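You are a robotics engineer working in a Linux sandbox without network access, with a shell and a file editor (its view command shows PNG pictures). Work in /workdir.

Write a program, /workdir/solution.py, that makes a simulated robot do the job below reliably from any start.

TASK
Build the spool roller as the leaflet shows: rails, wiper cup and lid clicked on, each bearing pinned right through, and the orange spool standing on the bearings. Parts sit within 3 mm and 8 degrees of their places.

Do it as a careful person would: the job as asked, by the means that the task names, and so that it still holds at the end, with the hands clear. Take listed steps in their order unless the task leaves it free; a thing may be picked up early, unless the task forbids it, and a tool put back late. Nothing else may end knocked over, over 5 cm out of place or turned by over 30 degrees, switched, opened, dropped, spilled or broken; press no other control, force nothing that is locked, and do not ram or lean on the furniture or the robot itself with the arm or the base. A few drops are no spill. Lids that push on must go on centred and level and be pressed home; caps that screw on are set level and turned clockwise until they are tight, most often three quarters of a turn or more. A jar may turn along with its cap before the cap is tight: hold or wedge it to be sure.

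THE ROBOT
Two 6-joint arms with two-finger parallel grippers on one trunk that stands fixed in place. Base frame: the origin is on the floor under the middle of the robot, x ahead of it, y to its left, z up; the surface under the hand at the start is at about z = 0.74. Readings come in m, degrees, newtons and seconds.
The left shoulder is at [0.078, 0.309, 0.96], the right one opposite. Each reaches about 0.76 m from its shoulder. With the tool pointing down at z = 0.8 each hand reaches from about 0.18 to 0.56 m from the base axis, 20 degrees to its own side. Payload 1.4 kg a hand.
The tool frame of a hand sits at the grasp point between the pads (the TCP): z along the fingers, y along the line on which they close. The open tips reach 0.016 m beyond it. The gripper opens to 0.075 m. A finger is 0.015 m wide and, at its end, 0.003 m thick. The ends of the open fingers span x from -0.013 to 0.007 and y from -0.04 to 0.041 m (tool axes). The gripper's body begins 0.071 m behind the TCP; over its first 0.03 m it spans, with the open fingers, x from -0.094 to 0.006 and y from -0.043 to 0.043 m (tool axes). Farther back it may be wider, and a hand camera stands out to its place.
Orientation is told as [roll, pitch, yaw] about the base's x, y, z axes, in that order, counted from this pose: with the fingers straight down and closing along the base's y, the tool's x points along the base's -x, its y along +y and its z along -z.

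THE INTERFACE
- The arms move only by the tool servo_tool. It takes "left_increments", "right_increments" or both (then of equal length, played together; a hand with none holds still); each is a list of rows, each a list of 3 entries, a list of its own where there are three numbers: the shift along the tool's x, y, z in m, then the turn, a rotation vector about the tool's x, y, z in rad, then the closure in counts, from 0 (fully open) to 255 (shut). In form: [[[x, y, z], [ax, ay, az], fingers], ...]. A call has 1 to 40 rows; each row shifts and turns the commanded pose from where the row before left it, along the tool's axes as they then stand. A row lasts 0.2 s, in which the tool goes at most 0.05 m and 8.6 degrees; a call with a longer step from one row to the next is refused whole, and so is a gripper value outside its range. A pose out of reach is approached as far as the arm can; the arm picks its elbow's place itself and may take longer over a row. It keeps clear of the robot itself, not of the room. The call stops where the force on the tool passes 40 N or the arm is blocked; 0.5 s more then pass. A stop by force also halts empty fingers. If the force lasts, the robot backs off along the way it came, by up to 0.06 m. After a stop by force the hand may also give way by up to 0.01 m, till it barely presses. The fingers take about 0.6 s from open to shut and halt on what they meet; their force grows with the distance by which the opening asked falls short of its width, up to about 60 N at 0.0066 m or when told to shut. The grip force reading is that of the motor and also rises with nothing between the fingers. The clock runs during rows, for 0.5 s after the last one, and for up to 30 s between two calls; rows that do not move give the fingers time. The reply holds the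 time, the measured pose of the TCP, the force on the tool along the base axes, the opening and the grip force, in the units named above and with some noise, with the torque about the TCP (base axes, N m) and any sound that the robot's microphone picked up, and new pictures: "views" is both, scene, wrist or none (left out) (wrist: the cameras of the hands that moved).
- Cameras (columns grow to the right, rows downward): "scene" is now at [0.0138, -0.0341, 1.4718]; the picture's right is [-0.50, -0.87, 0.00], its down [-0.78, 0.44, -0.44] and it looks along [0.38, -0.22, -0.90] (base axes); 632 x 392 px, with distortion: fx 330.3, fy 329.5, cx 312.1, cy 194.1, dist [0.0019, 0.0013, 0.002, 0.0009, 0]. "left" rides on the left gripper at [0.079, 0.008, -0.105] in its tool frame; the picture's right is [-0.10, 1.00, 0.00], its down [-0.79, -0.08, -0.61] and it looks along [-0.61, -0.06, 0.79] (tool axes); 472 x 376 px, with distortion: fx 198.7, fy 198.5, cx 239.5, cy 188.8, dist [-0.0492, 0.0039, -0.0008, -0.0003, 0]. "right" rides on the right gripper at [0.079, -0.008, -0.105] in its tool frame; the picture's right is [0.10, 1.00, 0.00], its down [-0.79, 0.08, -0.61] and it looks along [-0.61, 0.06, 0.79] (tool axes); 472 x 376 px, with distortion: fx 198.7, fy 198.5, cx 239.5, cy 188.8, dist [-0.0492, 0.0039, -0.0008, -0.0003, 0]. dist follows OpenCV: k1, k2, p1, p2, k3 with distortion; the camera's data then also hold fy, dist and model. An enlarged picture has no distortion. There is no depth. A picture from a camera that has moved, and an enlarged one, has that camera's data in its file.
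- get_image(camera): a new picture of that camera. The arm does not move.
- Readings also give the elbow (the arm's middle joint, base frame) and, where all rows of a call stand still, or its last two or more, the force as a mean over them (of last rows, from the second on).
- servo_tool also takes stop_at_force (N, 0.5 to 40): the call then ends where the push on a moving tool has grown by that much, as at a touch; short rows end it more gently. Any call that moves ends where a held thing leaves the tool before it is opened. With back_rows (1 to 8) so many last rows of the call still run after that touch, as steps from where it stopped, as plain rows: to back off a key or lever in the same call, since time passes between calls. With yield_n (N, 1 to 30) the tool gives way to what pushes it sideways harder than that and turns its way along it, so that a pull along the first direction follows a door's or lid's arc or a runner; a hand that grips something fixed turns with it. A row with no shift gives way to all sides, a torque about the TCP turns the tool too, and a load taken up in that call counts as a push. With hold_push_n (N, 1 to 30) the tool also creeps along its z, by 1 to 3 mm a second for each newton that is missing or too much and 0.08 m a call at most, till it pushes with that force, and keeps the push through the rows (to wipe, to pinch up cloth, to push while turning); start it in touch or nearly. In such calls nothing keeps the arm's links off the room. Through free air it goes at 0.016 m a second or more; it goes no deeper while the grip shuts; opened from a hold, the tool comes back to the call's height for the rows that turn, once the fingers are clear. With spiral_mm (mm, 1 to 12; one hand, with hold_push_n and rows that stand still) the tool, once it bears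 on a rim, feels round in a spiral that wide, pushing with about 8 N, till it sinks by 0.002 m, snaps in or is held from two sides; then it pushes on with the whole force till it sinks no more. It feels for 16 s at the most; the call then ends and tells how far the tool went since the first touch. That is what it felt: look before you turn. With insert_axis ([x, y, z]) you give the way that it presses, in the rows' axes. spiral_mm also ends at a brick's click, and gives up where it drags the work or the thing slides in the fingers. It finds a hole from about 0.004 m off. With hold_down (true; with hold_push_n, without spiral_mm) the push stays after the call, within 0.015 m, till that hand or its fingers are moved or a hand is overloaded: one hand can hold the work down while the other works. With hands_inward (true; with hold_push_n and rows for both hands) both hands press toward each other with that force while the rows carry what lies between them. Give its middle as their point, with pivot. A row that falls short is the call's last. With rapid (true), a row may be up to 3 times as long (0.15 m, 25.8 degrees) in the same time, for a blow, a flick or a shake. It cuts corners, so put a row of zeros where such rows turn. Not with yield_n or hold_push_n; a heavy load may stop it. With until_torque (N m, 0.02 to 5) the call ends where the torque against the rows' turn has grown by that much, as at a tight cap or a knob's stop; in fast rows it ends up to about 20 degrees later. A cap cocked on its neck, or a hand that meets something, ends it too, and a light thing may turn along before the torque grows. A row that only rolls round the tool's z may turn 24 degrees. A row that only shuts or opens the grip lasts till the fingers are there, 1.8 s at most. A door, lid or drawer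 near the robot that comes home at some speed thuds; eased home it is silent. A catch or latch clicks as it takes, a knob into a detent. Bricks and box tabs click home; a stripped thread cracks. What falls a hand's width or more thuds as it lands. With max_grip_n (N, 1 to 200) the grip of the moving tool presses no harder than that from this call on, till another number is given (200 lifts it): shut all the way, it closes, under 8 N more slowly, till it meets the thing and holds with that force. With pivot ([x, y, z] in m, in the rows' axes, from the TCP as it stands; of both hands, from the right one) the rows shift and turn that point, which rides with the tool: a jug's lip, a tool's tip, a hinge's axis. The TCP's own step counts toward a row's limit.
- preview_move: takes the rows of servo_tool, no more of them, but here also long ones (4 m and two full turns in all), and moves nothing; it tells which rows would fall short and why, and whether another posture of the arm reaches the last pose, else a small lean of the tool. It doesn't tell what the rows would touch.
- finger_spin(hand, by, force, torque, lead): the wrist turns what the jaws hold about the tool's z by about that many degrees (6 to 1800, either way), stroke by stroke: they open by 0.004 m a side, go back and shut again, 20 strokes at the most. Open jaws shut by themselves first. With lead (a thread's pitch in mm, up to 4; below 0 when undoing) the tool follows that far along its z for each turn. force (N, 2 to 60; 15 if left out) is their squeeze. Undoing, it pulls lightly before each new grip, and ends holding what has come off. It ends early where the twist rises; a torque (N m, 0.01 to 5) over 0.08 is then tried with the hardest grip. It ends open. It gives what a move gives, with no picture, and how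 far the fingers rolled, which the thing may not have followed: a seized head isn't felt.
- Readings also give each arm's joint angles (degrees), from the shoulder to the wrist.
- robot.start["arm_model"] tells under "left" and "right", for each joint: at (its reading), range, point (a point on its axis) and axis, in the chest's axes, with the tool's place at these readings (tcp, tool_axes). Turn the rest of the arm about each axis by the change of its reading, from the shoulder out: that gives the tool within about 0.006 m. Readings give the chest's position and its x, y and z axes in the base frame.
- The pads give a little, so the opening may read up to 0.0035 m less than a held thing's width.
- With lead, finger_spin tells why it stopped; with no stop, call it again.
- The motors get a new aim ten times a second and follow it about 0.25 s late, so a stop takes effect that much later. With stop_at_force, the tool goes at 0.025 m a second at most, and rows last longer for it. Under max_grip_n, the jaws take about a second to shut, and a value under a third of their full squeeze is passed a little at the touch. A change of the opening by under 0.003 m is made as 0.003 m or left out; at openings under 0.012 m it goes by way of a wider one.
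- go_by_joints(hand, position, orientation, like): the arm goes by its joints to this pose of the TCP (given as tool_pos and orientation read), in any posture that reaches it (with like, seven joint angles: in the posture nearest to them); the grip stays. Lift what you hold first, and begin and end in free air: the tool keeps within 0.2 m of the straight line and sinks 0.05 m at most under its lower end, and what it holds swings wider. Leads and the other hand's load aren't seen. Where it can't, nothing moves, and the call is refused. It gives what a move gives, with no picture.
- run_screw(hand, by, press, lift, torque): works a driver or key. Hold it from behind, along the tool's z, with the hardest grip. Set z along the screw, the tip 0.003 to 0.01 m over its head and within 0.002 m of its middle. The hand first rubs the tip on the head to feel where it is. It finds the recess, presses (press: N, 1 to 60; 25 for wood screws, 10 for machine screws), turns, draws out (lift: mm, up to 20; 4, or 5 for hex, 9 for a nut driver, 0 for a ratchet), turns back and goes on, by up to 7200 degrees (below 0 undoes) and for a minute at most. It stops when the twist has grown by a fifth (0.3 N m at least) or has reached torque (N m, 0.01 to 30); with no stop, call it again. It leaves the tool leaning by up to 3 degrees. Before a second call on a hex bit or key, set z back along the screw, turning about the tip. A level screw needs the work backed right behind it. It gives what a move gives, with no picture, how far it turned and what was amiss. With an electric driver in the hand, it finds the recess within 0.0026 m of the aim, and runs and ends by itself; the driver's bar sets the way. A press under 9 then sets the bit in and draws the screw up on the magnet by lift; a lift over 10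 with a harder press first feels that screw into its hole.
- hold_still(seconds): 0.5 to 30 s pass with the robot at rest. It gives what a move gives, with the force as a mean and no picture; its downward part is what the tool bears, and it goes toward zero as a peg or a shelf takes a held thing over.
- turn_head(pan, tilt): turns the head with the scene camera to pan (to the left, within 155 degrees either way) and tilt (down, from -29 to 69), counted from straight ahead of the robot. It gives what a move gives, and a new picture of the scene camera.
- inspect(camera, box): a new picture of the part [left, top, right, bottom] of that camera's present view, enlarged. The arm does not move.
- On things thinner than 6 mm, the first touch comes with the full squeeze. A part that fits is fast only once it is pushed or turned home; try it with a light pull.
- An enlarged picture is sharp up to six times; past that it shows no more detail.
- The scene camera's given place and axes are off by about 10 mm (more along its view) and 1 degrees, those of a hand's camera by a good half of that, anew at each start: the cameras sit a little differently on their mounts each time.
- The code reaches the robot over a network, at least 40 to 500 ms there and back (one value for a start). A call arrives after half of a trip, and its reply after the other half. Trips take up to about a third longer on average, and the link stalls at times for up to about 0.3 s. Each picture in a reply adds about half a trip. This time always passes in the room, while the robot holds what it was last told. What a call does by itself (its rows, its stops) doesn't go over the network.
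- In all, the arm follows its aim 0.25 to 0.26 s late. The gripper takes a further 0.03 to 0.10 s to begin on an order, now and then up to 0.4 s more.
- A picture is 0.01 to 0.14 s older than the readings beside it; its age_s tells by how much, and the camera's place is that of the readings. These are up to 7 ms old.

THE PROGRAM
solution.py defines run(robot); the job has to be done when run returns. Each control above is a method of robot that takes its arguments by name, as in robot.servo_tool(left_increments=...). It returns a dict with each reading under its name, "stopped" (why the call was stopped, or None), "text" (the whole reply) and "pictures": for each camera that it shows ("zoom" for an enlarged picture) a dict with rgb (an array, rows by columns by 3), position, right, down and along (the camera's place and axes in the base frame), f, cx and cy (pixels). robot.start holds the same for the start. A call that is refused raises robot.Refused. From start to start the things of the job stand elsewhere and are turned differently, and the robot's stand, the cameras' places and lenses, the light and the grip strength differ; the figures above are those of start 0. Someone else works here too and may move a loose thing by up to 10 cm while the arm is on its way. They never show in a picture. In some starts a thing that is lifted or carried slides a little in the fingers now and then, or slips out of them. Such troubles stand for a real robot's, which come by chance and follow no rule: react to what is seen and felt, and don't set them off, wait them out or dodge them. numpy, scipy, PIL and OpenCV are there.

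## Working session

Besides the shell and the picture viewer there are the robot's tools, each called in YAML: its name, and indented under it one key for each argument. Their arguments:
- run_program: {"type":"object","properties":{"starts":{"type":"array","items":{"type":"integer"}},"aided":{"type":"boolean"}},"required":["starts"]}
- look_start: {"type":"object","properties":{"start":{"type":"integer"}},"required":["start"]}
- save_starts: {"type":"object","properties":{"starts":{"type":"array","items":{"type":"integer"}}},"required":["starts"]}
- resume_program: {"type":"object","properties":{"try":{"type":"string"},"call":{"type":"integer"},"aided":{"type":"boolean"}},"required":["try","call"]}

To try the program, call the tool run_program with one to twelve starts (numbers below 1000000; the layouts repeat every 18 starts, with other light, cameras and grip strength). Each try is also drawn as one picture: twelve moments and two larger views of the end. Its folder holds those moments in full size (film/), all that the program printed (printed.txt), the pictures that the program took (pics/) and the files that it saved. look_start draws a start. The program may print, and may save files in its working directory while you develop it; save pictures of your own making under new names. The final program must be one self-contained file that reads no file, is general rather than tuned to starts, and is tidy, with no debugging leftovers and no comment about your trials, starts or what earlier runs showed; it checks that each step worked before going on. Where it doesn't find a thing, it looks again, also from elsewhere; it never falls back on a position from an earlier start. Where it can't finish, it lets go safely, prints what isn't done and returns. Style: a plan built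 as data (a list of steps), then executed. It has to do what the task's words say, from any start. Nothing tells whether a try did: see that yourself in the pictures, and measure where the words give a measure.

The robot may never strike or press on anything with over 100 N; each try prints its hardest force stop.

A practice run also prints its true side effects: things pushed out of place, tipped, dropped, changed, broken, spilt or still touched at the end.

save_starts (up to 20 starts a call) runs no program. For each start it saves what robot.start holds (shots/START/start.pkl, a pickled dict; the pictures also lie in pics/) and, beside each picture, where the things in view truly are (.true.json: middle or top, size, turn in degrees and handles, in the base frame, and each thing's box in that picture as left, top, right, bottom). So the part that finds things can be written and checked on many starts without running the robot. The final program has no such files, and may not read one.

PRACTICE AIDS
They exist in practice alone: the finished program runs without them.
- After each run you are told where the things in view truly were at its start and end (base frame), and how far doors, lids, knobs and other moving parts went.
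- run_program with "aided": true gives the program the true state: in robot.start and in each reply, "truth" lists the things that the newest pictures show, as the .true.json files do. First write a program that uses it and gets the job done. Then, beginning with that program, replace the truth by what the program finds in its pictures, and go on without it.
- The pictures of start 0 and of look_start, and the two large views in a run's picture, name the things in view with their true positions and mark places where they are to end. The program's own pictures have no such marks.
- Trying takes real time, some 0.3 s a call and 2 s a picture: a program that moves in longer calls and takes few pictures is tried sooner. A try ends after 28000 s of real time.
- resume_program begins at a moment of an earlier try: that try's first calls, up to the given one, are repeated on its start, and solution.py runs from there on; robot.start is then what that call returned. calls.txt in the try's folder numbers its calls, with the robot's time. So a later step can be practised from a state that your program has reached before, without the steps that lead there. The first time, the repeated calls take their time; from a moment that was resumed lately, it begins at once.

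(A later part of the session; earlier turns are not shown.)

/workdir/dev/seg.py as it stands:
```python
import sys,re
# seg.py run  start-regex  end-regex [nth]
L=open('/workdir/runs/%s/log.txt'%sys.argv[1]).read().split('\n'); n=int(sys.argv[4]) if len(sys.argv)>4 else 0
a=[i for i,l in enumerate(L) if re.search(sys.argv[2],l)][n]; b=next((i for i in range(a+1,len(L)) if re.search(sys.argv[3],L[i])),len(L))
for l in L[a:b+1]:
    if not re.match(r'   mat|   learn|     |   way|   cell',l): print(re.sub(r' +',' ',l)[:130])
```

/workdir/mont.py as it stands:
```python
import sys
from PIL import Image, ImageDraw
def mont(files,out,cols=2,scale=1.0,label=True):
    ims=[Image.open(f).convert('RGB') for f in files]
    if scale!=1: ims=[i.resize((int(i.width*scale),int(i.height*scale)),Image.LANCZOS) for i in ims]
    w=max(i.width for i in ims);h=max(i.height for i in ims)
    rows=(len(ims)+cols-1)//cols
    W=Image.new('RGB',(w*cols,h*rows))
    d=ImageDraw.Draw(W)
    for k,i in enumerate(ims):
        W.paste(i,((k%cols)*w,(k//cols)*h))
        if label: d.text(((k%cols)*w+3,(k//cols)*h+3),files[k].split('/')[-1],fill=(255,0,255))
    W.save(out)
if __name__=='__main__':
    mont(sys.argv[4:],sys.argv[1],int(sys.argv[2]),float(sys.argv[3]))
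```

run_program:
  starts: [253,254,255,258,259,260,263,264,265,266,267,268]

```text
start 253: the program ran to its end; ended at 998 s after 559 calls; force stops 0; side effects: none; picture: runs/032_start253/film.png
truly, at the start (base frame, m): ball bearing middle [0.385, 0.09, 0.758], turned 0.0 degrees; white axle pin middle [0.403, 0.161, 0.759], turned 0.0 degrees; ball bearing middle [0.449, 0.09, 0.758], turned 0.0 degrees; white axle pin middle [0.451, 0.161, 0.759], turned 180.0 degrees; ball bearing middle [0.513, 0.09, 0.758], turned 0.0 degrees; white axle pin middle [0.499, 0.161, 0.759], turned 180.0 degrees; ball bearing middle [0.577, 0.09, 0.758], turned 0.0 degrees; white axle pin middle [0.547, 0.161, 0.759], turned 0.0 degrees; yellow felt plug middle [0.31, -0.06, 0.753], turned 156.0 degrees; orange filament spool middle [0.495, -0.3, 0.816], turned -85.0 degrees; blue rail middle [0.437, -0.137, 0.758], turned -89.0 degrees; blue rail middle [0.523, -0.221, 0.758], turned -119.0 degrees; green wiper cup middle [0.306, 0.064, 0.754], turned -14.0 degrees; green wiper lid middle [0.292, -0.133, 0.752], turned -29.0 degrees; roller base middle [0.482, -0.06, 0.75], turned -90.0 degrees; blue whistle middle [0.407, 0.413, 0.748], turned -10.0 degrees
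truly, at the end (base frame, m): ball bearing middle [0.547, -0.039, 0.778], turned 0.0 degrees; white axle pin middle [0.547, -0.034, 0.779], turned -180.0 degrees; ball bearing middle [0.463, -0.039, 0.778], turned -1.0 degrees; white axle pin middle [0.463, -0.034, 0.779], turned -180.0 degrees; ball bearing middle [0.547, -0.079, 0.778], turned 0.0 degrees; white axle pin middle [0.547, -0.084, 0.779], turned -180.0 degrees; ball bearing middle [0.462, -0.081, 0.778], turned 179.0 degrees; white axle pin middle [0.463, -0.085, 0.779], turned -179.0 degrees; yellow felt plug middle [0.41, -0.059, 0.777], turned 146.0 degrees; orange filament spool middle [0.505, -0.059, 0.852], turned 0.0 degrees; blue rail middle [0.505, -0.039, 0.77], turned -90.0 degrees; blue rail middle [0.505, -0.08, 0.77], turned -89.0 degrees; green wiper cup middle [0.411, -0.059, 0.766], turned 0.0 degrees; green wiper lid middle [0.411, -0.059, 0.786], turned -34.0 degrees; blue whistle middle [0.407, 0.413, 0.748], turned -10.0 degrees; white toy box right lid wing middle [0.387, 0.607, 0.741], turned to 0.0 degrees (shut 90.0, open 0.0)
truly, parts that move: white toy box right lid wing turns from 90 (shut) to 0 (open) degrees: 0 at the start, 0 to 0 on the way, 0 at the end
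The spool roller is built.

start 254: the program ran to its end; ended at 744 s after 495 calls; force stops 0; side effects: none; picture: runs/032_start254/film.png
truly, at the start (base frame, m): ball bearing middle [0.435, 0.09, 0.758], turned 0.0 degrees; white axle pin middle [0.453, 0.16, 0.759], turned 0.0 degrees; ball bearing middle [0.499, 0.09, 0.758], turned 0.0 degrees; white axle pin middle [0.501, 0.16, 0.759], turned 180.0 degrees; ball bearing middle [0.563, 0.09, 0.758], turned 0.0 degrees; white axle pin middle [0.549, 0.16, 0.759], turned 180.0 degrees; ball bearing middle [0.627, 0.09, 0.758], turned 0.0 degrees; white axle pin middle [0.597, 0.16, 0.759], turned 0.0 degrees; yellow felt plug middle [0.621, 0.031, 0.753], turned 33.0 degrees; orange filament spool middle [0.545, -0.3, 0.816], turned -85.0 degrees; blue rail middle [0.454, -0.135, 0.758], turned -99.0 degrees; blue rail middle [0.578, -0.233, 0.758], turned -98.0 degrees; green wiper cup middle [0.38, -0.031, 0.754], turned -29.0 degrees; green wiper lid middle [0.348, -0.174, 0.752], turned 180.0 degrees; roller base middle [0.532, -0.06, 0.75], turned -90.0 degrees; blue whistle middle [0.457, 0.413, 0.748], turned -10.0 degrees
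truly, at the end (base frame, m): ball bearing middle [0.596, -0.04, 0.778], turned 0.0 degrees; white axle pin middle [0.596, -0.036, 0.779], turned 180.0 degrees; ball bearing middle [0.513, -0.04, 0.778], turned 0.0 degrees; white axle pin middle [0.513, -0.035, 0.779], turned 180.0 degrees; ball bearing middle [0.597, -0.081, 0.778], turned 0.0 degrees; white axle pin middle [0.597, -0.086, 0.779], turned -180.0 degrees; ball bearing middle [0.513, -0.082, 0.778], turned 0.0 degrees; white axle pin middle [0.512, -0.119, 0.757], turned -170.0 degrees; yellow felt plug middle [0.621, 0.031, 0.753], turned 33.0 degrees; orange filament spool middle [0.545, -0.3, 0.816], turned -85.0 degrees; blue rail middle [0.555, -0.04, 0.77], turned -90.0 degrees; blue rail middle [0.555, -0.081, 0.77], turned -90.0 degrees; green wiper cup middle [0.38, -0.031, 0.754], turned -29.0 degrees; green wiper lid middle [0.348, -0.174, 0.752], turned 180.0 degrees; blue whistle middle [0.457, 0.413, 0.748], turned -10.0 degrees; white toy box right lid wing middle [0.438, 0.607, 0.741], turned to 0.0 degrees (shut 90.0, open 0.0)
truly, parts that move: white toy box right lid wing turns from 90 (shut) to 0 (open) degrees: 0 at the start, 0 to 0 on the way, 0 at the end
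near right pin: the pin is not on its seat
near right pin: no pin can be reached
near right pin: no pin can be reached
near right pin: no pin can be reached
near right pin: no pin can be reached
near right pin: no pin can be reached
near right pin: no pin can be reached
near right pin: no pin can be reached
Not done: near right pin, wiper cup, felt plug, wiper lid, spool

start 255: the program ran to its end; ended at 969 s after 573 calls; force stops 0; side effects: none; picture: runs/032_start255/film.png
truly, at the start (base frame, m): ball bearing middle [0.435, 0.09, 0.758], turned 0.0 degrees; white axle pin middle [0.453, 0.16, 0.759], turned 0.0 degrees; ball bearing middle [0.499, 0.09, 0.758], turned 0.0 degrees; white axle pin middle [0.501, 0.16, 0.759], turned 180.0 degrees; ball bearing middle [0.563, 0.09, 0.758], turned 0.0 degrees; white axle pin middle [0.549, 0.16, 0.759], turned 180.0 degrees; ball bearing middle [0.627, 0.09, 0.758], turned 0.0 degrees; white axle pin middle [0.597, 0.16, 0.759], turned 0.0 degrees; yellow felt plug middle [0.369, -0.111, 0.753], turned 140.0 degrees; orange filament spool middle [0.545, -0.3, 0.816], turned -85.0 degrees; blue rail middle [0.488, -0.133, 0.758], turned -96.0 degrees; blue rail middle [0.465, -0.209, 0.758], turned -110.0 degrees; green wiper cup middle [0.339, 0.054, 0.754], turned 82.0 degrees; green wiper lid middle [0.427, 0.007, 0.752], turned 1.0 degrees; blue whistle middle [0.457, 0.413, 0.748], turned -10.0 degrees; white toy box right lid wing middle [0.438, 0.607, 0.741], turned to 0.0 degrees (shut 90.0, open 0.0)
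truly, at the end (base frame, m): ball bearing middle [0.598, -0.041, 0.778], turned -2.0 degrees; white axle pin middle [0.598, -0.036, 0.779], turned 178.0 degrees; ball bearing middle [0.513, -0.039, 0.778], turned -1.0 degrees; white axle pin middle [0.513, -0.034, 0.779], turned 178.0 degrees; ball bearing middle [0.597, -0.082, 0.778], turned 179.0 degrees; white axle pin middle [0.597, -0.087, 0.779], turned 178.0 degrees; ball bearing middle [0.512, -0.08, 0.778], turned -2.0 degrees; white axle pin middle [0.512, -0.085, 0.779], turned 178.0 degrees; orange filament spool middle [0.555, -0.061, 0.852], turned -3.0 degrees; blue rail middle [0.556, -0.04, 0.77], turned -92.0 degrees; blue rail middle [0.555, -0.081, 0.77], turned -91.0 degrees; green wiper cup middle [0.461, -0.059, 0.766], turned 89.0 degrees; green wiper lid middle [0.461, -0.059, 0.786], turned -10.0 degrees; blue whistle middle [0.457, 0.413, 0.748], turned -10.0 degrees; white toy box right lid wing middle [0.438, 0.607, 0.741], turned to 0.0 degrees (shut 90.0, open 0.0); white toy box lid flap middle [0.54, 0.52, 0.741], turned to 0.0 degrees (shut 90.0, open 0.0)
truly, parts that move: white toy box right lid wing turns from 90 (shut) to 0 (open) degrees: 0 at the start, 0 to 0 on the way, 0 at the end; white toy box lid flap turns from 90 (shut) to 0 (open) degrees: 0 at the start, 0 to 0 on the way, 0 at the end
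The spool roller is built.

start 258: the program ran to its end; ended at 933 s after 576 calls; force stops 0; side effects: none; picture: runs/032_start258/film.png
truly, at the start (base frame, m): ball bearing middle [0.385, 0.04, 0.758], turned 0.0 degrees; white axle pin middle [0.403, 0.11, 0.759], turned 0.0 degrees; ball bearing middle [0.449, 0.04, 0.758], turned 0.0 degrees; white axle pin middle [0.451, 0.11, 0.759], turned 180.0 degrees; ball bearing middle [0.513, 0.04, 0.758], turned 0.0 degrees; white axle pin middle [0.499, 0.11, 0.759], turned 180.0 degrees; ball bearing middle [0.577, 0.04, 0.758], turned 0.0 degrees; white axle pin middle [0.547, 0.11, 0.759], turned 0.0 degrees; yellow felt plug middle [0.584, -0.024, 0.753], turned 133.0 degrees; orange filament spool middle [0.495, -0.35, 0.816], turned -85.0 degrees; blue rail middle [0.393, -0.194, 0.758], turned -95.0 degrees; blue rail middle [0.46, -0.272, 0.758], turned -74.0 degrees; green wiper cup middle [0.288, 0.056, 0.754], turned 55.0 degrees; green wiper lid middle [0.355, -0.077, 0.752], turned -58.0 degrees; roller base middle [0.482, -0.11, 0.75], turned -90.0 degrees; blue whistle middle [0.407, 0.363, 0.748], turned -10.0 degrees
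truly, at the end (base frame, m): ball bearing middle [0.385, 0.04, 0.758], turned 0.0 degrees; white axle pin middle [0.403, 0.11, 0.759], turned 0.0 degrees; ball bearing middle [0.449, 0.04, 0.758], turned 0.0 degrees; white axle pin middle [0.451, 0.11, 0.759], turned 180.0 degrees; ball bearing middle [0.513, 0.04, 0.758], turned 0.0 degrees; white axle pin middle [0.499, 0.11, 0.759], turned 180.0 degrees; ball bearing middle [0.577, 0.04, 0.758], turned 0.0 degrees; white axle pin middle [0.547, 0.11, 0.759], turned 0.0 degrees; yellow felt plug middle [0.584, -0.024, 0.753], turned 133.0 degrees; orange filament spool middle [0.494, -0.361, 0.819], turned 81.0 degrees; blue rail middle [0.505, -0.09, 0.77], turned -90.0 degrees; blue rail middle [0.46, -0.272, 0.758], turned -74.0 degrees; green wiper cup middle [0.288, 0.056, 0.754], turned 55.0 degrees; green wiper lid middle [0.355, -0.077, 0.752], turned -58.0 degrees; blue whistle middle [0.407, 0.363, 0.748], turned -10.0 degrees; white toy box right lid wing middle [0.388, 0.557, 0.741], turned to 0.0 degrees (shut 90.0, open 0.0)
truly, parts that move: white toy box right lid wing turns from 90 (shut) to 0 (open) degrees: 0 at the start, 0 to 0 on the way, 0 at the end
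right rail: no rail can be reached
right rail: the rail is not where it was
right rail: no rail can be reached
right rail: no rail can be reached
right rail: no rail can be reached
right rail: no rail can be reached
right rail: no rail can be reached
right rail: no rail can be reached
Not done: right rail, far left bearing, near left bearing, far right bearing, near right bearing, far left pin, near left pin, far right pin, near right pin, wiper cup, felt plug, wiper lid, spool

start 259: the program ran to its end; ended at 971 s after 585 calls; force stops 0; side effects: none; picture: runs/032_start259/film.png
truly, at the start (base frame, m): ball bearing middle [0.435, 0.19, 0.758], turned 0.0 degrees; white axle pin middle [0.453, 0.26, 0.759], turned 0.0 degrees; ball bearing middle [0.499, 0.19, 0.758], turned 0.0 degrees; white axle pin middle [0.501, 0.26, 0.759], turned 180.0 degrees; ball bearing middle [0.563, 0.19, 0.758], turned 0.0 degrees; white axle pin middle [0.549, 0.26, 0.759], turned 180.0 degrees; ball bearing middle [0.627, 0.19, 0.758], turned 0.0 degrees; white axle pin middle [0.597, 0.26, 0.759], turned 0.0 degrees; yellow felt plug middle [0.39, 0.031, 0.753], turned -112.0 degrees; orange filament spool middle [0.545, -0.2, 0.816], turned -85.0 degrees; blue rail middle [0.427, -0.056, 0.758], turned -100.0 degrees; blue rail middle [0.588, -0.06, 0.758], turned -88.0 degrees; green wiper cup middle [0.456, 0.132, 0.754], turned 102.0 degrees; green wiper lid middle [0.391, 0.147, 0.752], turned -22.0 degrees; roller base middle [0.532, 0.04, 0.75], turned -90.0 degrees; blue whistle middle [0.457, 0.513, 0.748], turned -10.0 degrees
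truly, at the end (base frame, m): ball bearing middle [0.598, 0.06, 0.778], turned -1.0 degrees; white axle pin middle [0.598, 0.065, 0.779], turned 179.0 degrees; ball bearing middle [0.513, 0.06, 0.778], turned -2.0 degrees; white axle pin middle [0.513, 0.066, 0.779], turned 179.0 degrees; ball bearing middle [0.597, 0.02, 0.778], turned 0.0 degrees; white axle pin middle [0.597, 0.014, 0.779], turned -180.0 degrees; ball bearing middle [0.512, 0.02, 0.778], turned 0.0 degrees; white axle pin middle [0.513, 0.015, 0.779], turned 180.0 degrees; yellow felt plug middle [0.46, 0.039, 0.777], turned -107.0 degrees; orange filament spool middle [0.555, 0.041, 0.852], turned -1.0 degrees; blue rail middle [0.555, 0.06, 0.77], turned -91.0 degrees; blue rail middle [0.555, 0.019, 0.77], turned -90.0 degrees; green wiper cup middle [0.461, 0.04, 0.766], turned 89.0 degrees; green wiper lid middle [0.461, 0.04, 0.786], turned -27.0 degrees; blue whistle middle [0.457, 0.513, 0.748], turned -10.0 degrees; yellow boat middle [0.567, 0.52, 0.75], turned 8.0 degrees
The spool roller is built.

start 260: the program ran to its end; ended at 968 s after 564 calls; force stops 0; side effects: none; picture: runs/032_start260/film.png
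truly, at the start (base frame, m): ball bearing middle [0.335, 0.14, 0.758], turned 0.0 degrees; white axle pin middle [0.353, 0.21, 0.759], turned 0.0 degrees; ball bearing middle [0.399, 0.14, 0.758], turned 0.0 degrees; white axle pin middle [0.401, 0.21, 0.759], turned 180.0 degrees; ball bearing middle [0.463, 0.14, 0.758], turned 0.0 degrees; white axle pin middle [0.449, 0.21, 0.759], turned 180.0 degrees; ball bearing middle [0.527, 0.14, 0.758], turned 0.0 degrees; white axle pin middle [0.497, 0.21, 0.759], turned 0.0 degrees; yellow felt plug middle [0.368, 0.337, 0.753], turned -152.0 degrees; orange filament spool middle [0.445, -0.25, 0.816], turned -85.0 degrees; blue rail middle [0.392, -0.076, 0.758], turned -86.0 degrees; blue rail middle [0.369, -0.164, 0.758], turned -121.0 degrees; green wiper cup middle [0.27, 0.038, 0.754], turned 143.0 degrees; green wiper lid middle [0.264, -0.122, 0.752], turned 132.0 degrees; roller base middle [0.432, -0.01, 0.75], turned -90.0 degrees; blue whistle middle [0.357, 0.463, 0.748], turned -10.0 degrees
truly, at the end (base frame, m): ball bearing middle [0.412, 0.01, 0.778], turned -179.0 degrees; white axle pin middle [0.497, 0.016, 0.779], turned -179.0 degrees; ball bearing middle [0.497, 0.011, 0.778], turned 1.0 degrees; white axle pin middle [0.413, 0.015, 0.779], turned 1.0 degrees; ball bearing middle [0.498, -0.029, 0.778], turned 0.0 degrees; white axle pin middle [0.498, -0.035, 0.779], turned -179.0 degrees; ball bearing middle [0.413, -0.03, 0.778], turned -178.0 degrees; white axle pin middle [0.413, -0.035, 0.779], turned -179.0 degrees; yellow felt plug middle [0.361, -0.01, 0.777], turned 158.0 degrees; orange filament spool middle [0.455, -0.009, 0.852], turned 1.0 degrees; blue rail middle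 [0.455, 0.011, 0.77], turned -89.0 degrees; blue rail middle [0.455, -0.03, 0.77], turned -89.0 degrees; green wiper cup middle [0.361, -0.01, 0.766], turned 90.0 degrees; green wiper lid middle [0.361, -0.01, 0.786], turned 117.0 degrees; blue whistle middle [0.357, 0.463, 0.748], turned -10.0 degrees; yellow boat middle [0.467, 0.47, 0.75], turned 8.0 degrees
The spool roller is built.

start 263: the program ran to its end; ended at 970 s after 581 calls; force stops 0; side effects: none; picture: runs/032_start263/film.png
truly, at the start (base frame, m): ball bearing middle [0.285, 0.09, 0.758], turned 0.0 degrees; white axle pin middle [0.303, 0.16, 0.759], turned 0.0 degrees; ball bearing middle [0.349, 0.09, 0.758], turned 0.0 degrees; white axle pin middle [0.351, 0.16, 0.759], turned 180.0 degrees; ball bearing middle [0.413, 0.09, 0.758], turned 0.0 degrees; white axle pin middle [0.399, 0.16, 0.759], turned 180.0 degrees; ball bearing middle [0.477, 0.09, 0.758], turned 0.0 degrees; white axle pin middle [0.447, 0.16, 0.759], turned 0.0 degrees; yellow felt plug middle [0.459, 0.058, 0.753], turned 3.0 degrees; orange filament spool middle [0.395, -0.3, 0.816], turned -85.0 degrees; blue rail middle [0.414, -0.149, 0.758], turned -73.0 degrees; blue rail middle [0.269, -0.155, 0.758], turned -77.0 degrees; green wiper cup middle [0.261, 0.015, 0.754], turned -27.0 degrees; green wiper lid middle [0.195, -0.026, 0.752], turned -36.0 degrees; roller base middle [0.382, -0.06, 0.75], turned -90.0 degrees; blue whistle middle [0.307, 0.413, 0.748], turned -10.0 degrees
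truly, at the end (base frame, m): ball bearing middle [0.448, -0.04, 0.778], turned 0.0 degrees; white axle pin middle [0.447, -0.035, 0.779], turned 180.0 degrees; ball bearing middle [0.448, -0.081, 0.778], turned 0.0 degrees; white axle pin middle [0.363, -0.035, 0.779], turned 0.0 degrees; ball bearing middle [0.363, -0.04, 0.778], turned -180.0 degrees; white axle pin middle [0.447, -0.086, 0.779], turned 0.0 degrees; ball bearing middle [0.363, -0.081, 0.778], turned 0.0 degrees; white axle pin middle [0.363, -0.086, 0.779], turned 0.0 degrees; yellow felt plug middle [0.311, -0.061, 0.777], turned -21.0 degrees; orange filament spool middle [0.405, -0.061, 0.852], turned -1.0 degrees; blue rail middle [0.405, -0.04, 0.77], turned -90.0 degrees; blue rail middle [0.405, -0.081, 0.77], turned 90.0 degrees; green wiper cup middle [0.311, -0.06, 0.766], turned -1.0 degrees; green wiper lid middle [0.311, -0.06, 0.786], turned -51.0 degrees; blue whistle middle [0.307, 0.413, 0.748], turned -10.0 degrees; white toy box lid flap middle [0.39, 0.52, 0.741], turned to 0.0 degrees (shut 90.0, open 0.0)
truly, parts that move: white toy box lid flap turns from 90 (shut) to 0 (open) degrees: 0 at the start, 0 to 0 on the way, 0 at the end
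The spool roller is built.

start 264: the program ran to its end; ended at 866 s after 542 calls; force stops 0; side effects: none; picture: runs/032_start264/film.png
truly, at the start (base frame, m): ball bearing middle [0.385, 0.14, 0.758], turned 0.0 degrees; white axle pin middle [0.403, 0.211, 0.759], turned 0.0 degrees; ball bearing middle [0.449, 0.14, 0.758], turned 0.0 degrees; white axle pin middle [0.451, 0.211, 0.759], turned 180.0 degrees; ball bearing middle [0.513, 0.14, 0.758], turned 0.0 degrees; white axle pin middle [0.499, 0.211, 0.759], turned 180.0 degrees; ball bearing middle [0.577, 0.14, 0.758], turned 0.0 degrees; white axle pin middle [0.547, 0.211, 0.759], turned 0.0 degrees; yellow felt plug middle [0.371, 0.259, 0.753], turned 57.0 degrees; orange filament spool middle [0.495, -0.25, 0.816], turned -85.0 degrees; blue rail middle [0.441, -0.091, 0.758], turned -88.0 degrees; blue rail middle [0.39, -0.144, 0.758], turned -88.0 degrees; green wiper cup middle [0.293, 0.038, 0.754], turned -118.0 degrees; green wiper lid middle [0.318, -0.073, 0.752], turned 99.0 degrees; roller base middle [0.482, -0.01, 0.75], turned -90.0 degrees; blue whistle middle [0.407, 0.463, 0.748], turned -10.0 degrees
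truly, at the end (base frame, m): ball bearing middle [0.548, 0.01, 0.778], turned 0.0 degrees; white axle pin middle [0.547, 0.015, 0.779], turned 180.0 degrees; ball bearing middle [0.463, 0.01, 0.778], turned 0.0 degrees; white axle pin middle [0.463, 0.015, 0.779], turned 180.0 degrees; ball bearing middle [0.548, -0.03, 0.778], turned 0.0 degrees; white axle pin middle [0.547, -0.036, 0.779], turned 180.0 degrees; ball bearing middle [0.463, -0.03, 0.778], turned -178.0 degrees; white axle pin middle [0.463, -0.036, 0.779], turned 179.0 degrees; yellow felt plug middle [0.411, -0.01, 0.777], turned 23.0 degrees; orange filament spool middle [0.505, -0.01, 0.852], turned 0.0 degrees; blue rail middle [0.505, -0.031, 0.77], turned -90.0 degrees; blue rail middle [0.505, 0.01, 0.77], turned -90.0 degrees; green wiper cup middle [0.411, -0.01, 0.766], turned -88.0 degrees; green wiper lid middle [0.411, -0.01, 0.786], turned 100.0 degrees; blue whistle middle [0.407, 0.463, 0.748], turned -10.0 degrees; yellow boat middle [0.516, 0.47, 0.75], turned 8.0 degrees
truly, parts that move: white toy box right lid wing turns from 90 (shut) to 0 (open) degrees: 0 at the start, 0 to 0 on the way, 0 at the end
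The spool roller is built.

start 265: the program ran to its end; ended at 866 s after 539 calls; force stops 0; side effects: none; picture: runs/032_start265/film.png
truly, at the start (base frame, m): ball bearing middle [0.435, 0.19, 0.758], turned 0.0 degrees; white axle pin middle [0.453, 0.261, 0.759], turned 0.0 degrees; ball bearing middle [0.499, 0.19, 0.758], turned 0.0 degrees; white axle pin middle [0.501, 0.261, 0.759], turned 180.0 degrees; ball bearing middle [0.563, 0.19, 0.758], turned 0.0 degrees; white axle pin middle [0.549, 0.261, 0.759], turned 180.0 degrees; ball bearing middle [0.627, 0.19, 0.758], turned 0.0 degrees; white axle pin middle [0.597, 0.261, 0.759], turned 0.0 degrees; yellow felt plug middle [0.461, 0.396, 0.753], turned 1.0 degrees; orange filament spool middle [0.545, -0.2, 0.816], turned -85.0 degrees; blue rail middle [0.501, -0.03, 0.758], turned -91.0 degrees; blue rail middle [0.527, -0.113, 0.758], turned -100.0 degrees; green wiper cup middle [0.405, 0.141, 0.754], turned -118.0 degrees; green wiper lid middle [0.422, -0.105, 0.752], turned -61.0 degrees; blue whistle middle [0.457, 0.513, 0.748], turned -10.0 degrees; white toy box right lid wing middle [0.437, 0.707, 0.741], turned to 0.0 degrees (shut 90.0, open 0.0)
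truly, at the end (base frame, m): ball bearing middle [0.598, 0.059, 0.778], turned -1.0 degrees; white axle pin middle [0.598, 0.064, 0.779], turned 179.0 degrees; ball bearing middle [0.513, 0.06, 0.778], turned -1.0 degrees; white axle pin middle [0.513, 0.065, 0.779], turned 179.0 degrees; ball bearing middle [0.597, 0.019, 0.778], turned -1.0 degrees; white axle pin middle [0.597, 0.013, 0.779], turned 179.0 degrees; ball bearing middle [0.512, 0.019, 0.778], turned -6.0 degrees; white axle pin middle [0.512, 0.014, 0.779], turned 179.0 degrees; yellow felt plug middle [0.46, 0.041, 0.777], turned -44.0 degrees; orange filament spool middle [0.555, 0.041, 0.852], turned 0.0 degrees; blue rail middle [0.555, 0.06, 0.77], turned -91.0 degrees; blue rail middle [0.555, 0.019, 0.77], turned -91.0 degrees; green wiper cup middle [0.461, 0.04, 0.766], turned -91.0 degrees; green wiper lid middle [0.461, 0.04, 0.786], turned -46.0 degrees; blue whistle middle [0.457, 0.513, 0.748], turned -10.0 degrees; yellow boat middle [0.566, 0.52, 0.75], turned 8.0 degrees
truly, parts that move: white toy box right lid wing turns from 90 (shut) to 0 (open) degrees: 0 at the start, 0 to 0 on the way, 0 at the end
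The spool roller is built.

start 266: the program ran to its end; ended at 988 s after 602 calls; force stops 0; side effects: none; picture: runs/032_start266/film.png
truly, at the start (base frame, m): ball bearing middle [0.335, 0.19, 0.758], turned 0.0 degrees; white axle pin middle [0.353, 0.261, 0.759], turned 0.0 degrees; ball bearing middle [0.399, 0.19, 0.758], turned 0.0 degrees; white axle pin middle [0.401, 0.261, 0.759], turned 180.0 degrees; ball bearing middle [0.463, 0.19, 0.758], turned 0.0 degrees; white axle pin middle [0.449, 0.261, 0.759], turned 180.0 degrees; ball bearing middle [0.527, 0.19, 0.758], turned 0.0 degrees; white axle pin middle [0.497, 0.261, 0.759], turned 0.0 degrees; yellow felt plug middle [0.333, 0.131, 0.753], turned 61.0 degrees; orange filament spool middle [0.445, -0.2, 0.816], turned -85.0 degrees; blue rail middle [0.45, -0.033, 0.758], turned -84.0 degrees; blue rail middle [0.444, -0.102, 0.758], turned -99.0 degrees; green wiper cup middle [0.279, 0.159, 0.754], turned 68.0 degrees; green wiper lid middle [0.325, -0.082, 0.752], turned -90.0 degrees; roller base middle [0.432, 0.04, 0.75], turned -90.0 degrees; blue whistle middle [0.357, 0.513, 0.748], turned -10.0 degrees
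truly, at the end (base frame, m): ball bearing middle [0.413, 0.06, 0.778], turned 172.0 degrees; white axle pin middle [0.497, 0.065, 0.779], turned 180.0 degrees; ball bearing middle [0.497, 0.061, 0.778], turned 0.0 degrees; white axle pin middle [0.413, 0.065, 0.779], turned -180.0 degrees; ball bearing middle [0.498, 0.019, 0.778], turned 0.0 degrees; white axle pin middle [0.497, 0.014, 0.779], turned 0.0 degrees; ball bearing middle [0.413, 0.02, 0.778], turned 173.0 degrees; white axle pin middle [0.413, 0.015, 0.779], turned 179.0 degrees; yellow felt plug middle [0.33, 0.011, 0.749], turned 13.0 degrees; orange filament spool middle [0.455, 0.039, 0.852], turned 1.0 degrees; blue rail middle [0.455, 0.06, 0.77], turned -90.0 degrees; blue rail middle [0.455, 0.019, 0.77], turned -90.0 degrees; green wiper cup middle [0.361, 0.039, 0.766], turned 92.0 degrees; green wiper lid middle [0.361, 0.039, 0.786], turned -78.0 degrees; blue whistle middle [0.357, 0.513, 0.748], turned -10.0 degrees; yellow boat middle [0.466, 0.52, 0.75], turned 8.0 degrees
felt plug: the pictures do not agree
The spool roller is built.

start 267: the program ran to its end; ended at 1651 s after 949 calls; force stops 0; side effects: none; picture: runs/032_start267/film.png
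truly, at the start (base frame, m): ball bearing middle [0.385, 0.14, 0.758], turned 0.0 degrees; white axle pin middle [0.403, 0.21, 0.759], turned 0.0 degrees; ball bearing middle [0.449, 0.14, 0.758], turned 0.0 degrees; white axle pin middle [0.451, 0.21, 0.759], turned 180.0 degrees; ball bearing middle [0.513, 0.14, 0.758], turned 0.0 degrees; white axle pin middle [0.499, 0.21, 0.759], turned 180.0 degrees; ball bearing middle [0.577, 0.14, 0.758], turned 0.0 degrees; white axle pin middle [0.547, 0.21, 0.759], turned 0.0 degrees; yellow felt plug middle [0.35, -0.038, 0.753], turned -177.0 degrees; orange filament spool middle [0.495, -0.25, 0.816], turned -85.0 degrees; blue rail middle [0.401, -0.094, 0.758], turned -104.0 degrees; blue rail middle [0.489, -0.171, 0.758], turned -86.0 degrees; green wiper cup middle [0.396, 0.078, 0.754], turned 50.0 degrees; green wiper lid middle [0.334, 0.064, 0.752], turned 39.0 degrees; roller base middle [0.482, -0.01, 0.75], turned -90.0 degrees; blue whistle middle [0.407, 0.463, 0.748], turned -10.0 degrees
truly, at the end (base frame, m): ball bearing middle [0.547, 0.01, 0.778], turned 0.0 degrees; white axle pin middle [0.547, 0.015, 0.779], turned -180.0 degrees; ball bearing middle [0.463, 0.01, 0.778], turned 0.0 degrees; white axle pin middle [0.463, 0.015, 0.779], turned -180.0 degrees; ball bearing middle [0.547, -0.031, 0.778], turned 0.0 degrees; white axle pin middle [0.547, -0.035, 0.779], turned 0.0 degrees; ball bearing middle [0.463, -0.031, 0.778], turned 172.0 degrees; white axle pin middle [0.463, -0.036, 0.779], turned 0.0 degrees; yellow felt plug middle [0.414, -0.007, 0.787], turned 167.0 degrees; orange filament spool middle [0.495, -0.25, 0.816], turned -85.0 degrees; blue rail middle [0.505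, -0.031, 0.77], turned -90.0 degrees; blue rail middle [0.505, 0.01, 0.77], turned -90.0 degrees; green wiper cup middle [0.411, -0.01, 0.766], turned 0.0 degrees; green wiper lid middle [0.334, 0.064, 0.752], turned 39.0 degrees; blue whistle middle [0.407, 0.463, 0.748], turned -10.0 degrees; white toy box right lid wing middle [0.388, 0.657, 0.741], turned to 0.0 degrees (shut 90.0, open 0.0)
truly, parts that move: white toy box right lid wing turns from 90 (shut) to 0 (open) degrees: 0 at the start, 0 to 0 on the way, 0 at the end
near right pin: the pin is not where it was
felt plug: the plug is not on its seat
felt plug: no plug is to be seen
felt plug: no plug is to be seen
felt plug: no plug is to be seen
felt plug: no plug is to be seen
felt plug: no plug is to be seen
felt plug: no plug is to be seen
felt plug: no plug is to be seen
Not done: felt plug, wiper lid, spool

start 268: the program ran to its end; ended at 1140 s after 530 calls; force stops 0; side effects: none; picture: runs/032_start268/film.png
truly, at the start (base frame, m): ball bearing middle [0.335, 0.19, 0.758], turned 0.0 degrees; white axle pin middle [0.353, 0.26, 0.759], turned 0.0 degrees; ball bearing middle [0.399, 0.19, 0.758], turned 0.0 degrees; white axle pin middle [0.401, 0.26, 0.759], turned 180.0 degrees; ball bearing middle [0.463, 0.19, 0.758], turned 0.0 degrees; white axle pin middle [0.449, 0.26, 0.759], turned 180.0 degrees; ball bearing middle [0.527, 0.19, 0.758], turned 0.0 degrees; white axle pin middle [0.497, 0.26, 0.759], turned 0.0 degrees; yellow felt plug middle [0.306, 0.094, 0.753], turned 27.0 degrees; orange filament spool middle [0.445, -0.2, 0.816], turned -85.0 degrees; blue rail middle [0.382, -0.043, 0.758], turned -93.0 degrees; blue rail middle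 [0.435, -0.105, 0.758], turned -97.0 degrees; green wiper cup middle [0.277, 0.042, 0.754], turned -122.0 degrees; green wiper lid middle [0.304, -0.089, 0.752], turned 88.0 degrees; blue whistle middle [0.357, 0.513, 0.748], turned -10.0 degrees; roller base middle [0.432, 0.04, 0.75], turned -90.0 degrees
truly, at the end (base frame, m): ball bearing middle [0.413, 0.06, 0.778], turned 0.0 degrees; white axle pin middle [0.497, 0.066, 0.779], turned -180.0 degrees; ball bearing middle [0.498, 0.061, 0.778], turned 0.0 degrees; white axle pin middle [0.413, 0.065, 0.779], turned -180.0 degrees; ball bearing middle [0.498, 0.019, 0.778], turned 0.0 degrees; white axle pin middle [0.498, 0.015, 0.779], turned 0.0 degrees; ball bearing middle [0.413, 0.019, 0.778], turned -180.0 degrees; white axle pin middle [0.413, 0.014, 0.779], turned -180.0 degrees; yellow felt plug middle [0.361, 0.04, 0.777], turned 30.0 degrees; orange filament spool middle [0.455, 0.04, 0.852], turned 0.0 degrees; blue rail middle [0.455, 0.06, 0.77], turned -90.0 degrees; blue rail middle [0.455, 0.019, 0.77], turned -90.0 degrees; green wiper cup middle [0.361, 0.039, 0.766], turned -90.0 degrees; green wiper lid middle [0.361, 0.039, 0.786], turned 103.0 degrees; blue whistle middle [0.357, 0.513, 0.748], turned -10.0 degrees; yellow boat middle [0.467, 0.52, 0.75], turned 8.0 degrees
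The spool roller is built.
```

```bash
cd /workdir; python3 dev/seg.py 032_start254 "== near right pin" "TROUBLE.*reached" | tail -75
```

```text
 feed left 26.3 [ 0.53 -0.01 1.54] strain 3.5 stalls 0 rot [-0.06 0.11 0.1 ]
 feed left 26.3 [ 0.76 -0.01 1.37] strain 4.3 stalls 0 rot [-0.04 0.02 -0.02]
 feed left 25.7 [ 0.45 -0. 1.37] strain 4.6 stalls 0 rot [-0.04 0.02 -0.02]
 feed left 24.7 [ 0.25 -0. 0.93] strain 4.5 stalls 0 rot [-0.01 -0.17 -0.07]
 feed left 22.5 [-0.51 0.01 0.8 ] strain 4.6 stalls 0 rot [-0.01 -0.06 -0.05]
 feed left 21.2 [ 0.09 -0. 1.43] strain 6.2 stalls 0 rot [ 0.01 -0.16 -0.07]
 feed left 20.4 [-0.22 0. 1.18] strain 7.6 stalls 1 rot [-0.17 -0.17 -0.18]
 feed left 15.0 [ 0.16 -0. 0.53] strain 6.1 stalls 0 rot [ 0.14 -0.03 -0.04]
 feed left 14.2 [ 0.14 -0. 0.1 ] strain 6.9 stalls 1 rot [ 0.13 0.06 -0.02]
 feed left 13.4 [ 0.13 -0. 0.29] strain 8.4 stalls 2 rot [-0.56 0.41 -0.37]
 insert near right pin True left 13.6 clicks 0
 pinch with right [np.float64(3.1), np.float64(0.4)]
 view 57 right near right pin t 659.7 call 422
 fit match 0.76 n 1254 surprise 0.0 [-0.09 -0.02 -0. 0. 0. -0.03]
 fit match 0.41 n 50 surprise 10.3 [-0.04 14.39 0.13 -0.46 0. 0.07]
 seated? near right pin match 0.41 [-0.04 0.74 0.18]
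 settle [ 2.6 -1.43 -0.3 ]
 settle [-0.48 -2.25 -4.03]
 settle [1.21 0.74 5.45]
 settle [3.14 1.51 4.22]
 settle [-0.06 0.2 -1.22]
 settle [ 0.03 -0.09 -1.55]
 pinch gap 46.4 [-0.34 0.75 -1.68]
 pinch gap 40.7 [-0.08 2.96 -0.13]
 pinch gap 36.5 [0.09 4.65 0.42]
 pinch gap 36.5 [0.01 5.16 0.53]
 pinch gap 32.7 [0.61 7.44 0.89]
 pinched near right pin gap 20.5 clicks 0
 view 58 right near right pin t 678.1 call 439
 fit match 0.76 n 1349 surprise 0.5 [-0.09 -1.69 0. -0. 0. 0.85]
 fit match 0.53 n 69 surprise 1.2 [ 0.1 4.63 0.24 0.72 -0. -0.04]
 seated? near right pin match 0.53 [0.09 4.63 0.15]
 view 59 right near right pin t 681.7 call 441
 fit match 0.75 n 1152 surprise 0.0 [-0. 0. 0. -0. 0. 0.1]
 fit match 0.27 n 63 surprise 5.8 [-0.39 10.68 0.29 -0.39 -0. -0.34]
 seated? near right pin match 0.27 [-0.42 10.68 0.33]
 view 60 right near right pin t 685.2 call 443
 fit match 0.77 n 1241 surprise 0.0 [ 0. 0.02 0. 0. 0. -0.07]
 fit match 0.49 n 69 surprise 5.2 [ 0.19 9.95 0.55 0.91 0. -0.07]
 seated? near right pin match 0.49 [0.18 9.95 0.47]
 view 61 right near right pin t 690.4 call 445
 fit match 0.77 n 1194 surprise 0.0 [-0.02 -0.03 0. -0. 0. 0.07]
 fit match 0.30 n 59 surprise 5.2 [-0.66 9.97 0.52 -0.17 0. 0.11]
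 seated? near right pin match 0.30 [-0.65 9.97 0.54]
TROUBLE near right pin the pin is not on its seat
== near right pin t 690.4 call 445
 head view 62
 fit match 0.74 n 1780 surprise 0.0 [ 0.06 0.02 0. -0. -0. -0.17]
 fit match 0.88 n 845 surprise 1.6 [-2.85 -0.6 -0.04 0.08 -0. -0.04]
 fit match 0.88 n 847 surprise 5.2 [-5.08 -2.38 -0.04 0.08 -0. -0.03]
 fit match 0.81 n 215 surprise 0.0 [-0.51 -0.03 -0. -0. -0.01 -0. ]
 fit match 0.46 n 127 surprise 0.3 [-0.92 -0.05 -0. -0. -0. 2.6 ]
 fit match 0.88 n 89 surprise 0.1 [-0.73 0.12 -0. -0. -0.02 -0.09]
 fit match 0.75 n 101 surprise 0.0 [-0.42 -0.02 0. 0. 0.01 -0. ]
 fit match 0.48 n 100 surprise 0.7 [-1.18 -0.55 -0. -0. -0. 4.13]
 fit match 0.81 n 124 surprise 0.1 [-0.71 0.08 -0. 0. 0.01 0. ]
 fit match 0.47 n 215 surprise 0.5 [-1.45 0.99 -0. -0. -0.01 -0. ]
 fit match 0.38 n 143 surprise 0.3 [-0.92 0.49 -0. 0. -0. -2.07]
 fit match 0.76 n 91 surprise 0.6 [-1.74 1.02 -0.01 -0. -0. 0.01]
 fit match 0.84 n 101 surprise 0.2 [-0.92 0.37 -0. -0. -0.01 0. ]
 fit match 0.42 n 100 surprise 0.0 [-0.37 0.07 -0. 0. 0. -0.72]
 fit match 0.73 n 124 surprise 0.4 [-1.44 0.59 -0. -0. -0.02 0. ]
 fit match 0.80 n 48 surprise 0.5 [-1.59 -0.73 -0.01 -0. -0. -0. ]
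 fit match 0.63 n 56 surprise 1.6 [-2.34 0.01 -0.01 -0. 0. -5.06]
 fit match 0.35 n 82 surprise 0.2 [-0.89 -0.32 -0. 0. 0. -0.99]
 fit match 0.53 n 75 surprise 5.9 [-5.73 0.9 -0.02 -0. -0.01 -4.11]
 fit match 0.77 n 76 surprise 5.8 [-5.87 1.34 -0.03 -0. -0.01 -0. ]
 found spool [ 539.39 -296.93 815.96] 0.79 z [-0. -1. -0.]
 found cup [374.62 -28.62 754. ] 0.85 z [-0. 0. 1.]
 found lid [ 343.37 -171.66 752. ] 0.83 z [-0. 0. 1.]
 found plug [616.59 33.91 752.99] 0.72 z [-0. 0. 1.]
 found pin [ 507.12 -116.43 757.47] 0.71 z [-0. 0. 1.]
 no route 0
 no route 0
TROUBLE near right pin no pin can be reached
```

```bash
cd /workdir && python3 dev/seg.py 032_start258 "== left rail" "TROUBLE.*not where" | grep -v "fit match\|settle\|feed\|press " | head -80
```

```text
== left rail t 0 call 0
 head view 1
 leaflet [0.67, 0.6, 0.45, 0.39]
 found base [ 476.11 -108.38 750.3 ] 0.86 z [ 0. -0. 1.]
 found rail [ 403.37 -193.86 757.74] 0.64 z [-0. -0. 1.]
 found rail [ 604.99 -139.14 757.76] 0.64 z [-0. -0. -1.]
 found lid [349.03 -75.27 752. ] 0.85 z [-0. 0. 1.]
 found cup [281.87 57.94 754. ] 0.79 z [0. 0. 1.]
 found bearing [570.51 41.96 758. ] 0.78 z [-0. -1. -0.]
 found bearing [506.28 41.97 757.99] 0.75 z [ 0.02 -1. -0. ]
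 found bearing [441.97 41.9 758. ] 0.74 z [ 0.02 -1. -0. ]
 found pin [493.25 112.29 758.99] 0.73 z [ 0.02 -1. -0. ]
 found pin [397.09 112.18 758.99] 0.72 z [ 0. -1. 0.]
 found pin [445.01 112.25 758.99] 0.72 z [ 0. -1. -0.]
 found pin [541.61 112.51 758.99] 0.70 z [ 0.05 -1. -0. ]
 found bearing [378.73 42.09 757.99] 0.69 z [ 0.01 -1. -0. ]
 view 2 left left rail t 65.7 call 47
 view 3 left left rail t 65.7 call 48
 view 4 left left rail t 69.5 call 50
 view 5 left left rail t 73.9 call 52
 view 6 right left rail t 90.8 call 56
 view 7 right left rail t 90.8 call 57
 view 8 right left rail t 94.4 call 59
 view 9 right left rail t 98.8 call 61
 view 10 left left rail t 116.1 call 65
 view 11 left left rail t 118.8 call 67
 view 12 left left rail t 123.4 call 69
 view 13 left left rail t 128.0 call 71
 found plug [578.07 -21.64 753.01] 0.78 z [-0. -0. 1.]
 view 14 right left rail t 142.0 call 74
 view 15 right left rail t 147.5 call 76
 view 16 right left rail t 152.9 call 78
 view 17 right left rail t 158.1 call 80
 no route 0
 plan right cost 0.5 [ 403.37 -193.86 757.74] stop None
 view 18 right left rail t 170.2 call 84
 pick look rail match 0.79 [-10.17 1.14 -0.06]
 view 19 right left rail t 171.9 call 86
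 pick look rail match 0.93 [-6.01 0.51 -0.1 ]
 gripped gap 20.0 tilt 10
 view 20 right left rail t 189.9 call 97
 view 21 right left rail t 192.0 call 99
 !! 207.7 None ['heard: snap']
 insert left rail True left 0.4 clicks 1
 view 22 right left rail t 212.0 call 115
 seated? left rail match 0.91 [0. 0.06 0.21]
== right rail t 212.0 call 115
 no route 0
 no route 0
TROUBLE right rail no rail can be reached
== right rail t 212.0 call 115
 head view 23
 found rail [565.11 179.33 750.27] 0.59 z [-0. -1. -0.]
 found lid [349.01 -75.28 752. ] 0.85 z [-0. -0. 1.]
 found cup [281.84 57.76 754. ] 0.79 z [0. 0. 1.]
 found bearing [570.67 41.91 758. ] 0.80 z [ 0.01 -1. -0. ]
 found bearing [506.39 41.89 758. ] 0.75 z [ 0.01 -1. -0. ]
 found bearing [442.34 41.88 757.99] 0.74 z [-0.02 1. 0. ]
 found pin [493.22 112.23 758.99] 0.74 z [ 0.01 -1. -0. ]
 found pin [397.1 112.14 759. ] 0.71 z [ 0.01 -1. -0. ]
 found pin [444.98 112.04 759. ] 0.70 z [-0. -1. 0.]
 found pin [541.56 112.37 758.99] 0.70 z [ 0.03 -1. -0. ]
 found bearing [381.02 42.08 758. ] 0.67 z [-0.01 1. 0. ]
 view 24 left right rail t 272.5 call 166
 view 25 left right rail t 275.2 call 168
 view 26 left right rail t 279.7 call 170
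 view 27 left right rail t 284.3 call 172
 view 28 right right rail t 298.4 call 175
 view 29 right right rail t 303.9 call 177
 found plug [580.3 -19.85 749.45] 0.71 z [ 0.67 0.74 -0. ]
 view 30 right right rail t 309.3 call 179
 view 31 right right rail t 314.6 call 181
 no route 0
 plan left cost 24.4 [565.11 179.33 750.27] stop [ 337.36 -202.23 750.25]
 view 32 left right rail t 327.4 call 185
 pick look rail match 0.46 [-2.67 1.99 -0.06]
TROUBLE right rail the rail is not where it was
```

```bash
cd /workdir && R=runs/032_start258; ls $R/v/*head*; python3 - <<'E'
import cv2
a=cv2.imread('/workdir/runs/032_start258/v/001_head.png'); print(a.shape)
E
python3 mont.py /tmp/m.png 1 1.0 $R/v/001_head.png; python3 mont.py /tmp/m2.png 3 1.3 runs/032_start254/v/05[5-9].png runs/032_start254/v/060.png
```

```text
runs/032_start258/v/001_head.png
runs/032_start258/v/023_head.png
runs/032_start258/v/033_head.png
runs/032_start258/v/034_head.png
runs/032_start258/v/043_head.png
runs/032_start258/v/052_head.png
runs/032_start258/v/061_head.png
runs/032_start258/v/070_head.png
runs/032_start258/v/079_head.png
(1348, 2141, 3)
```

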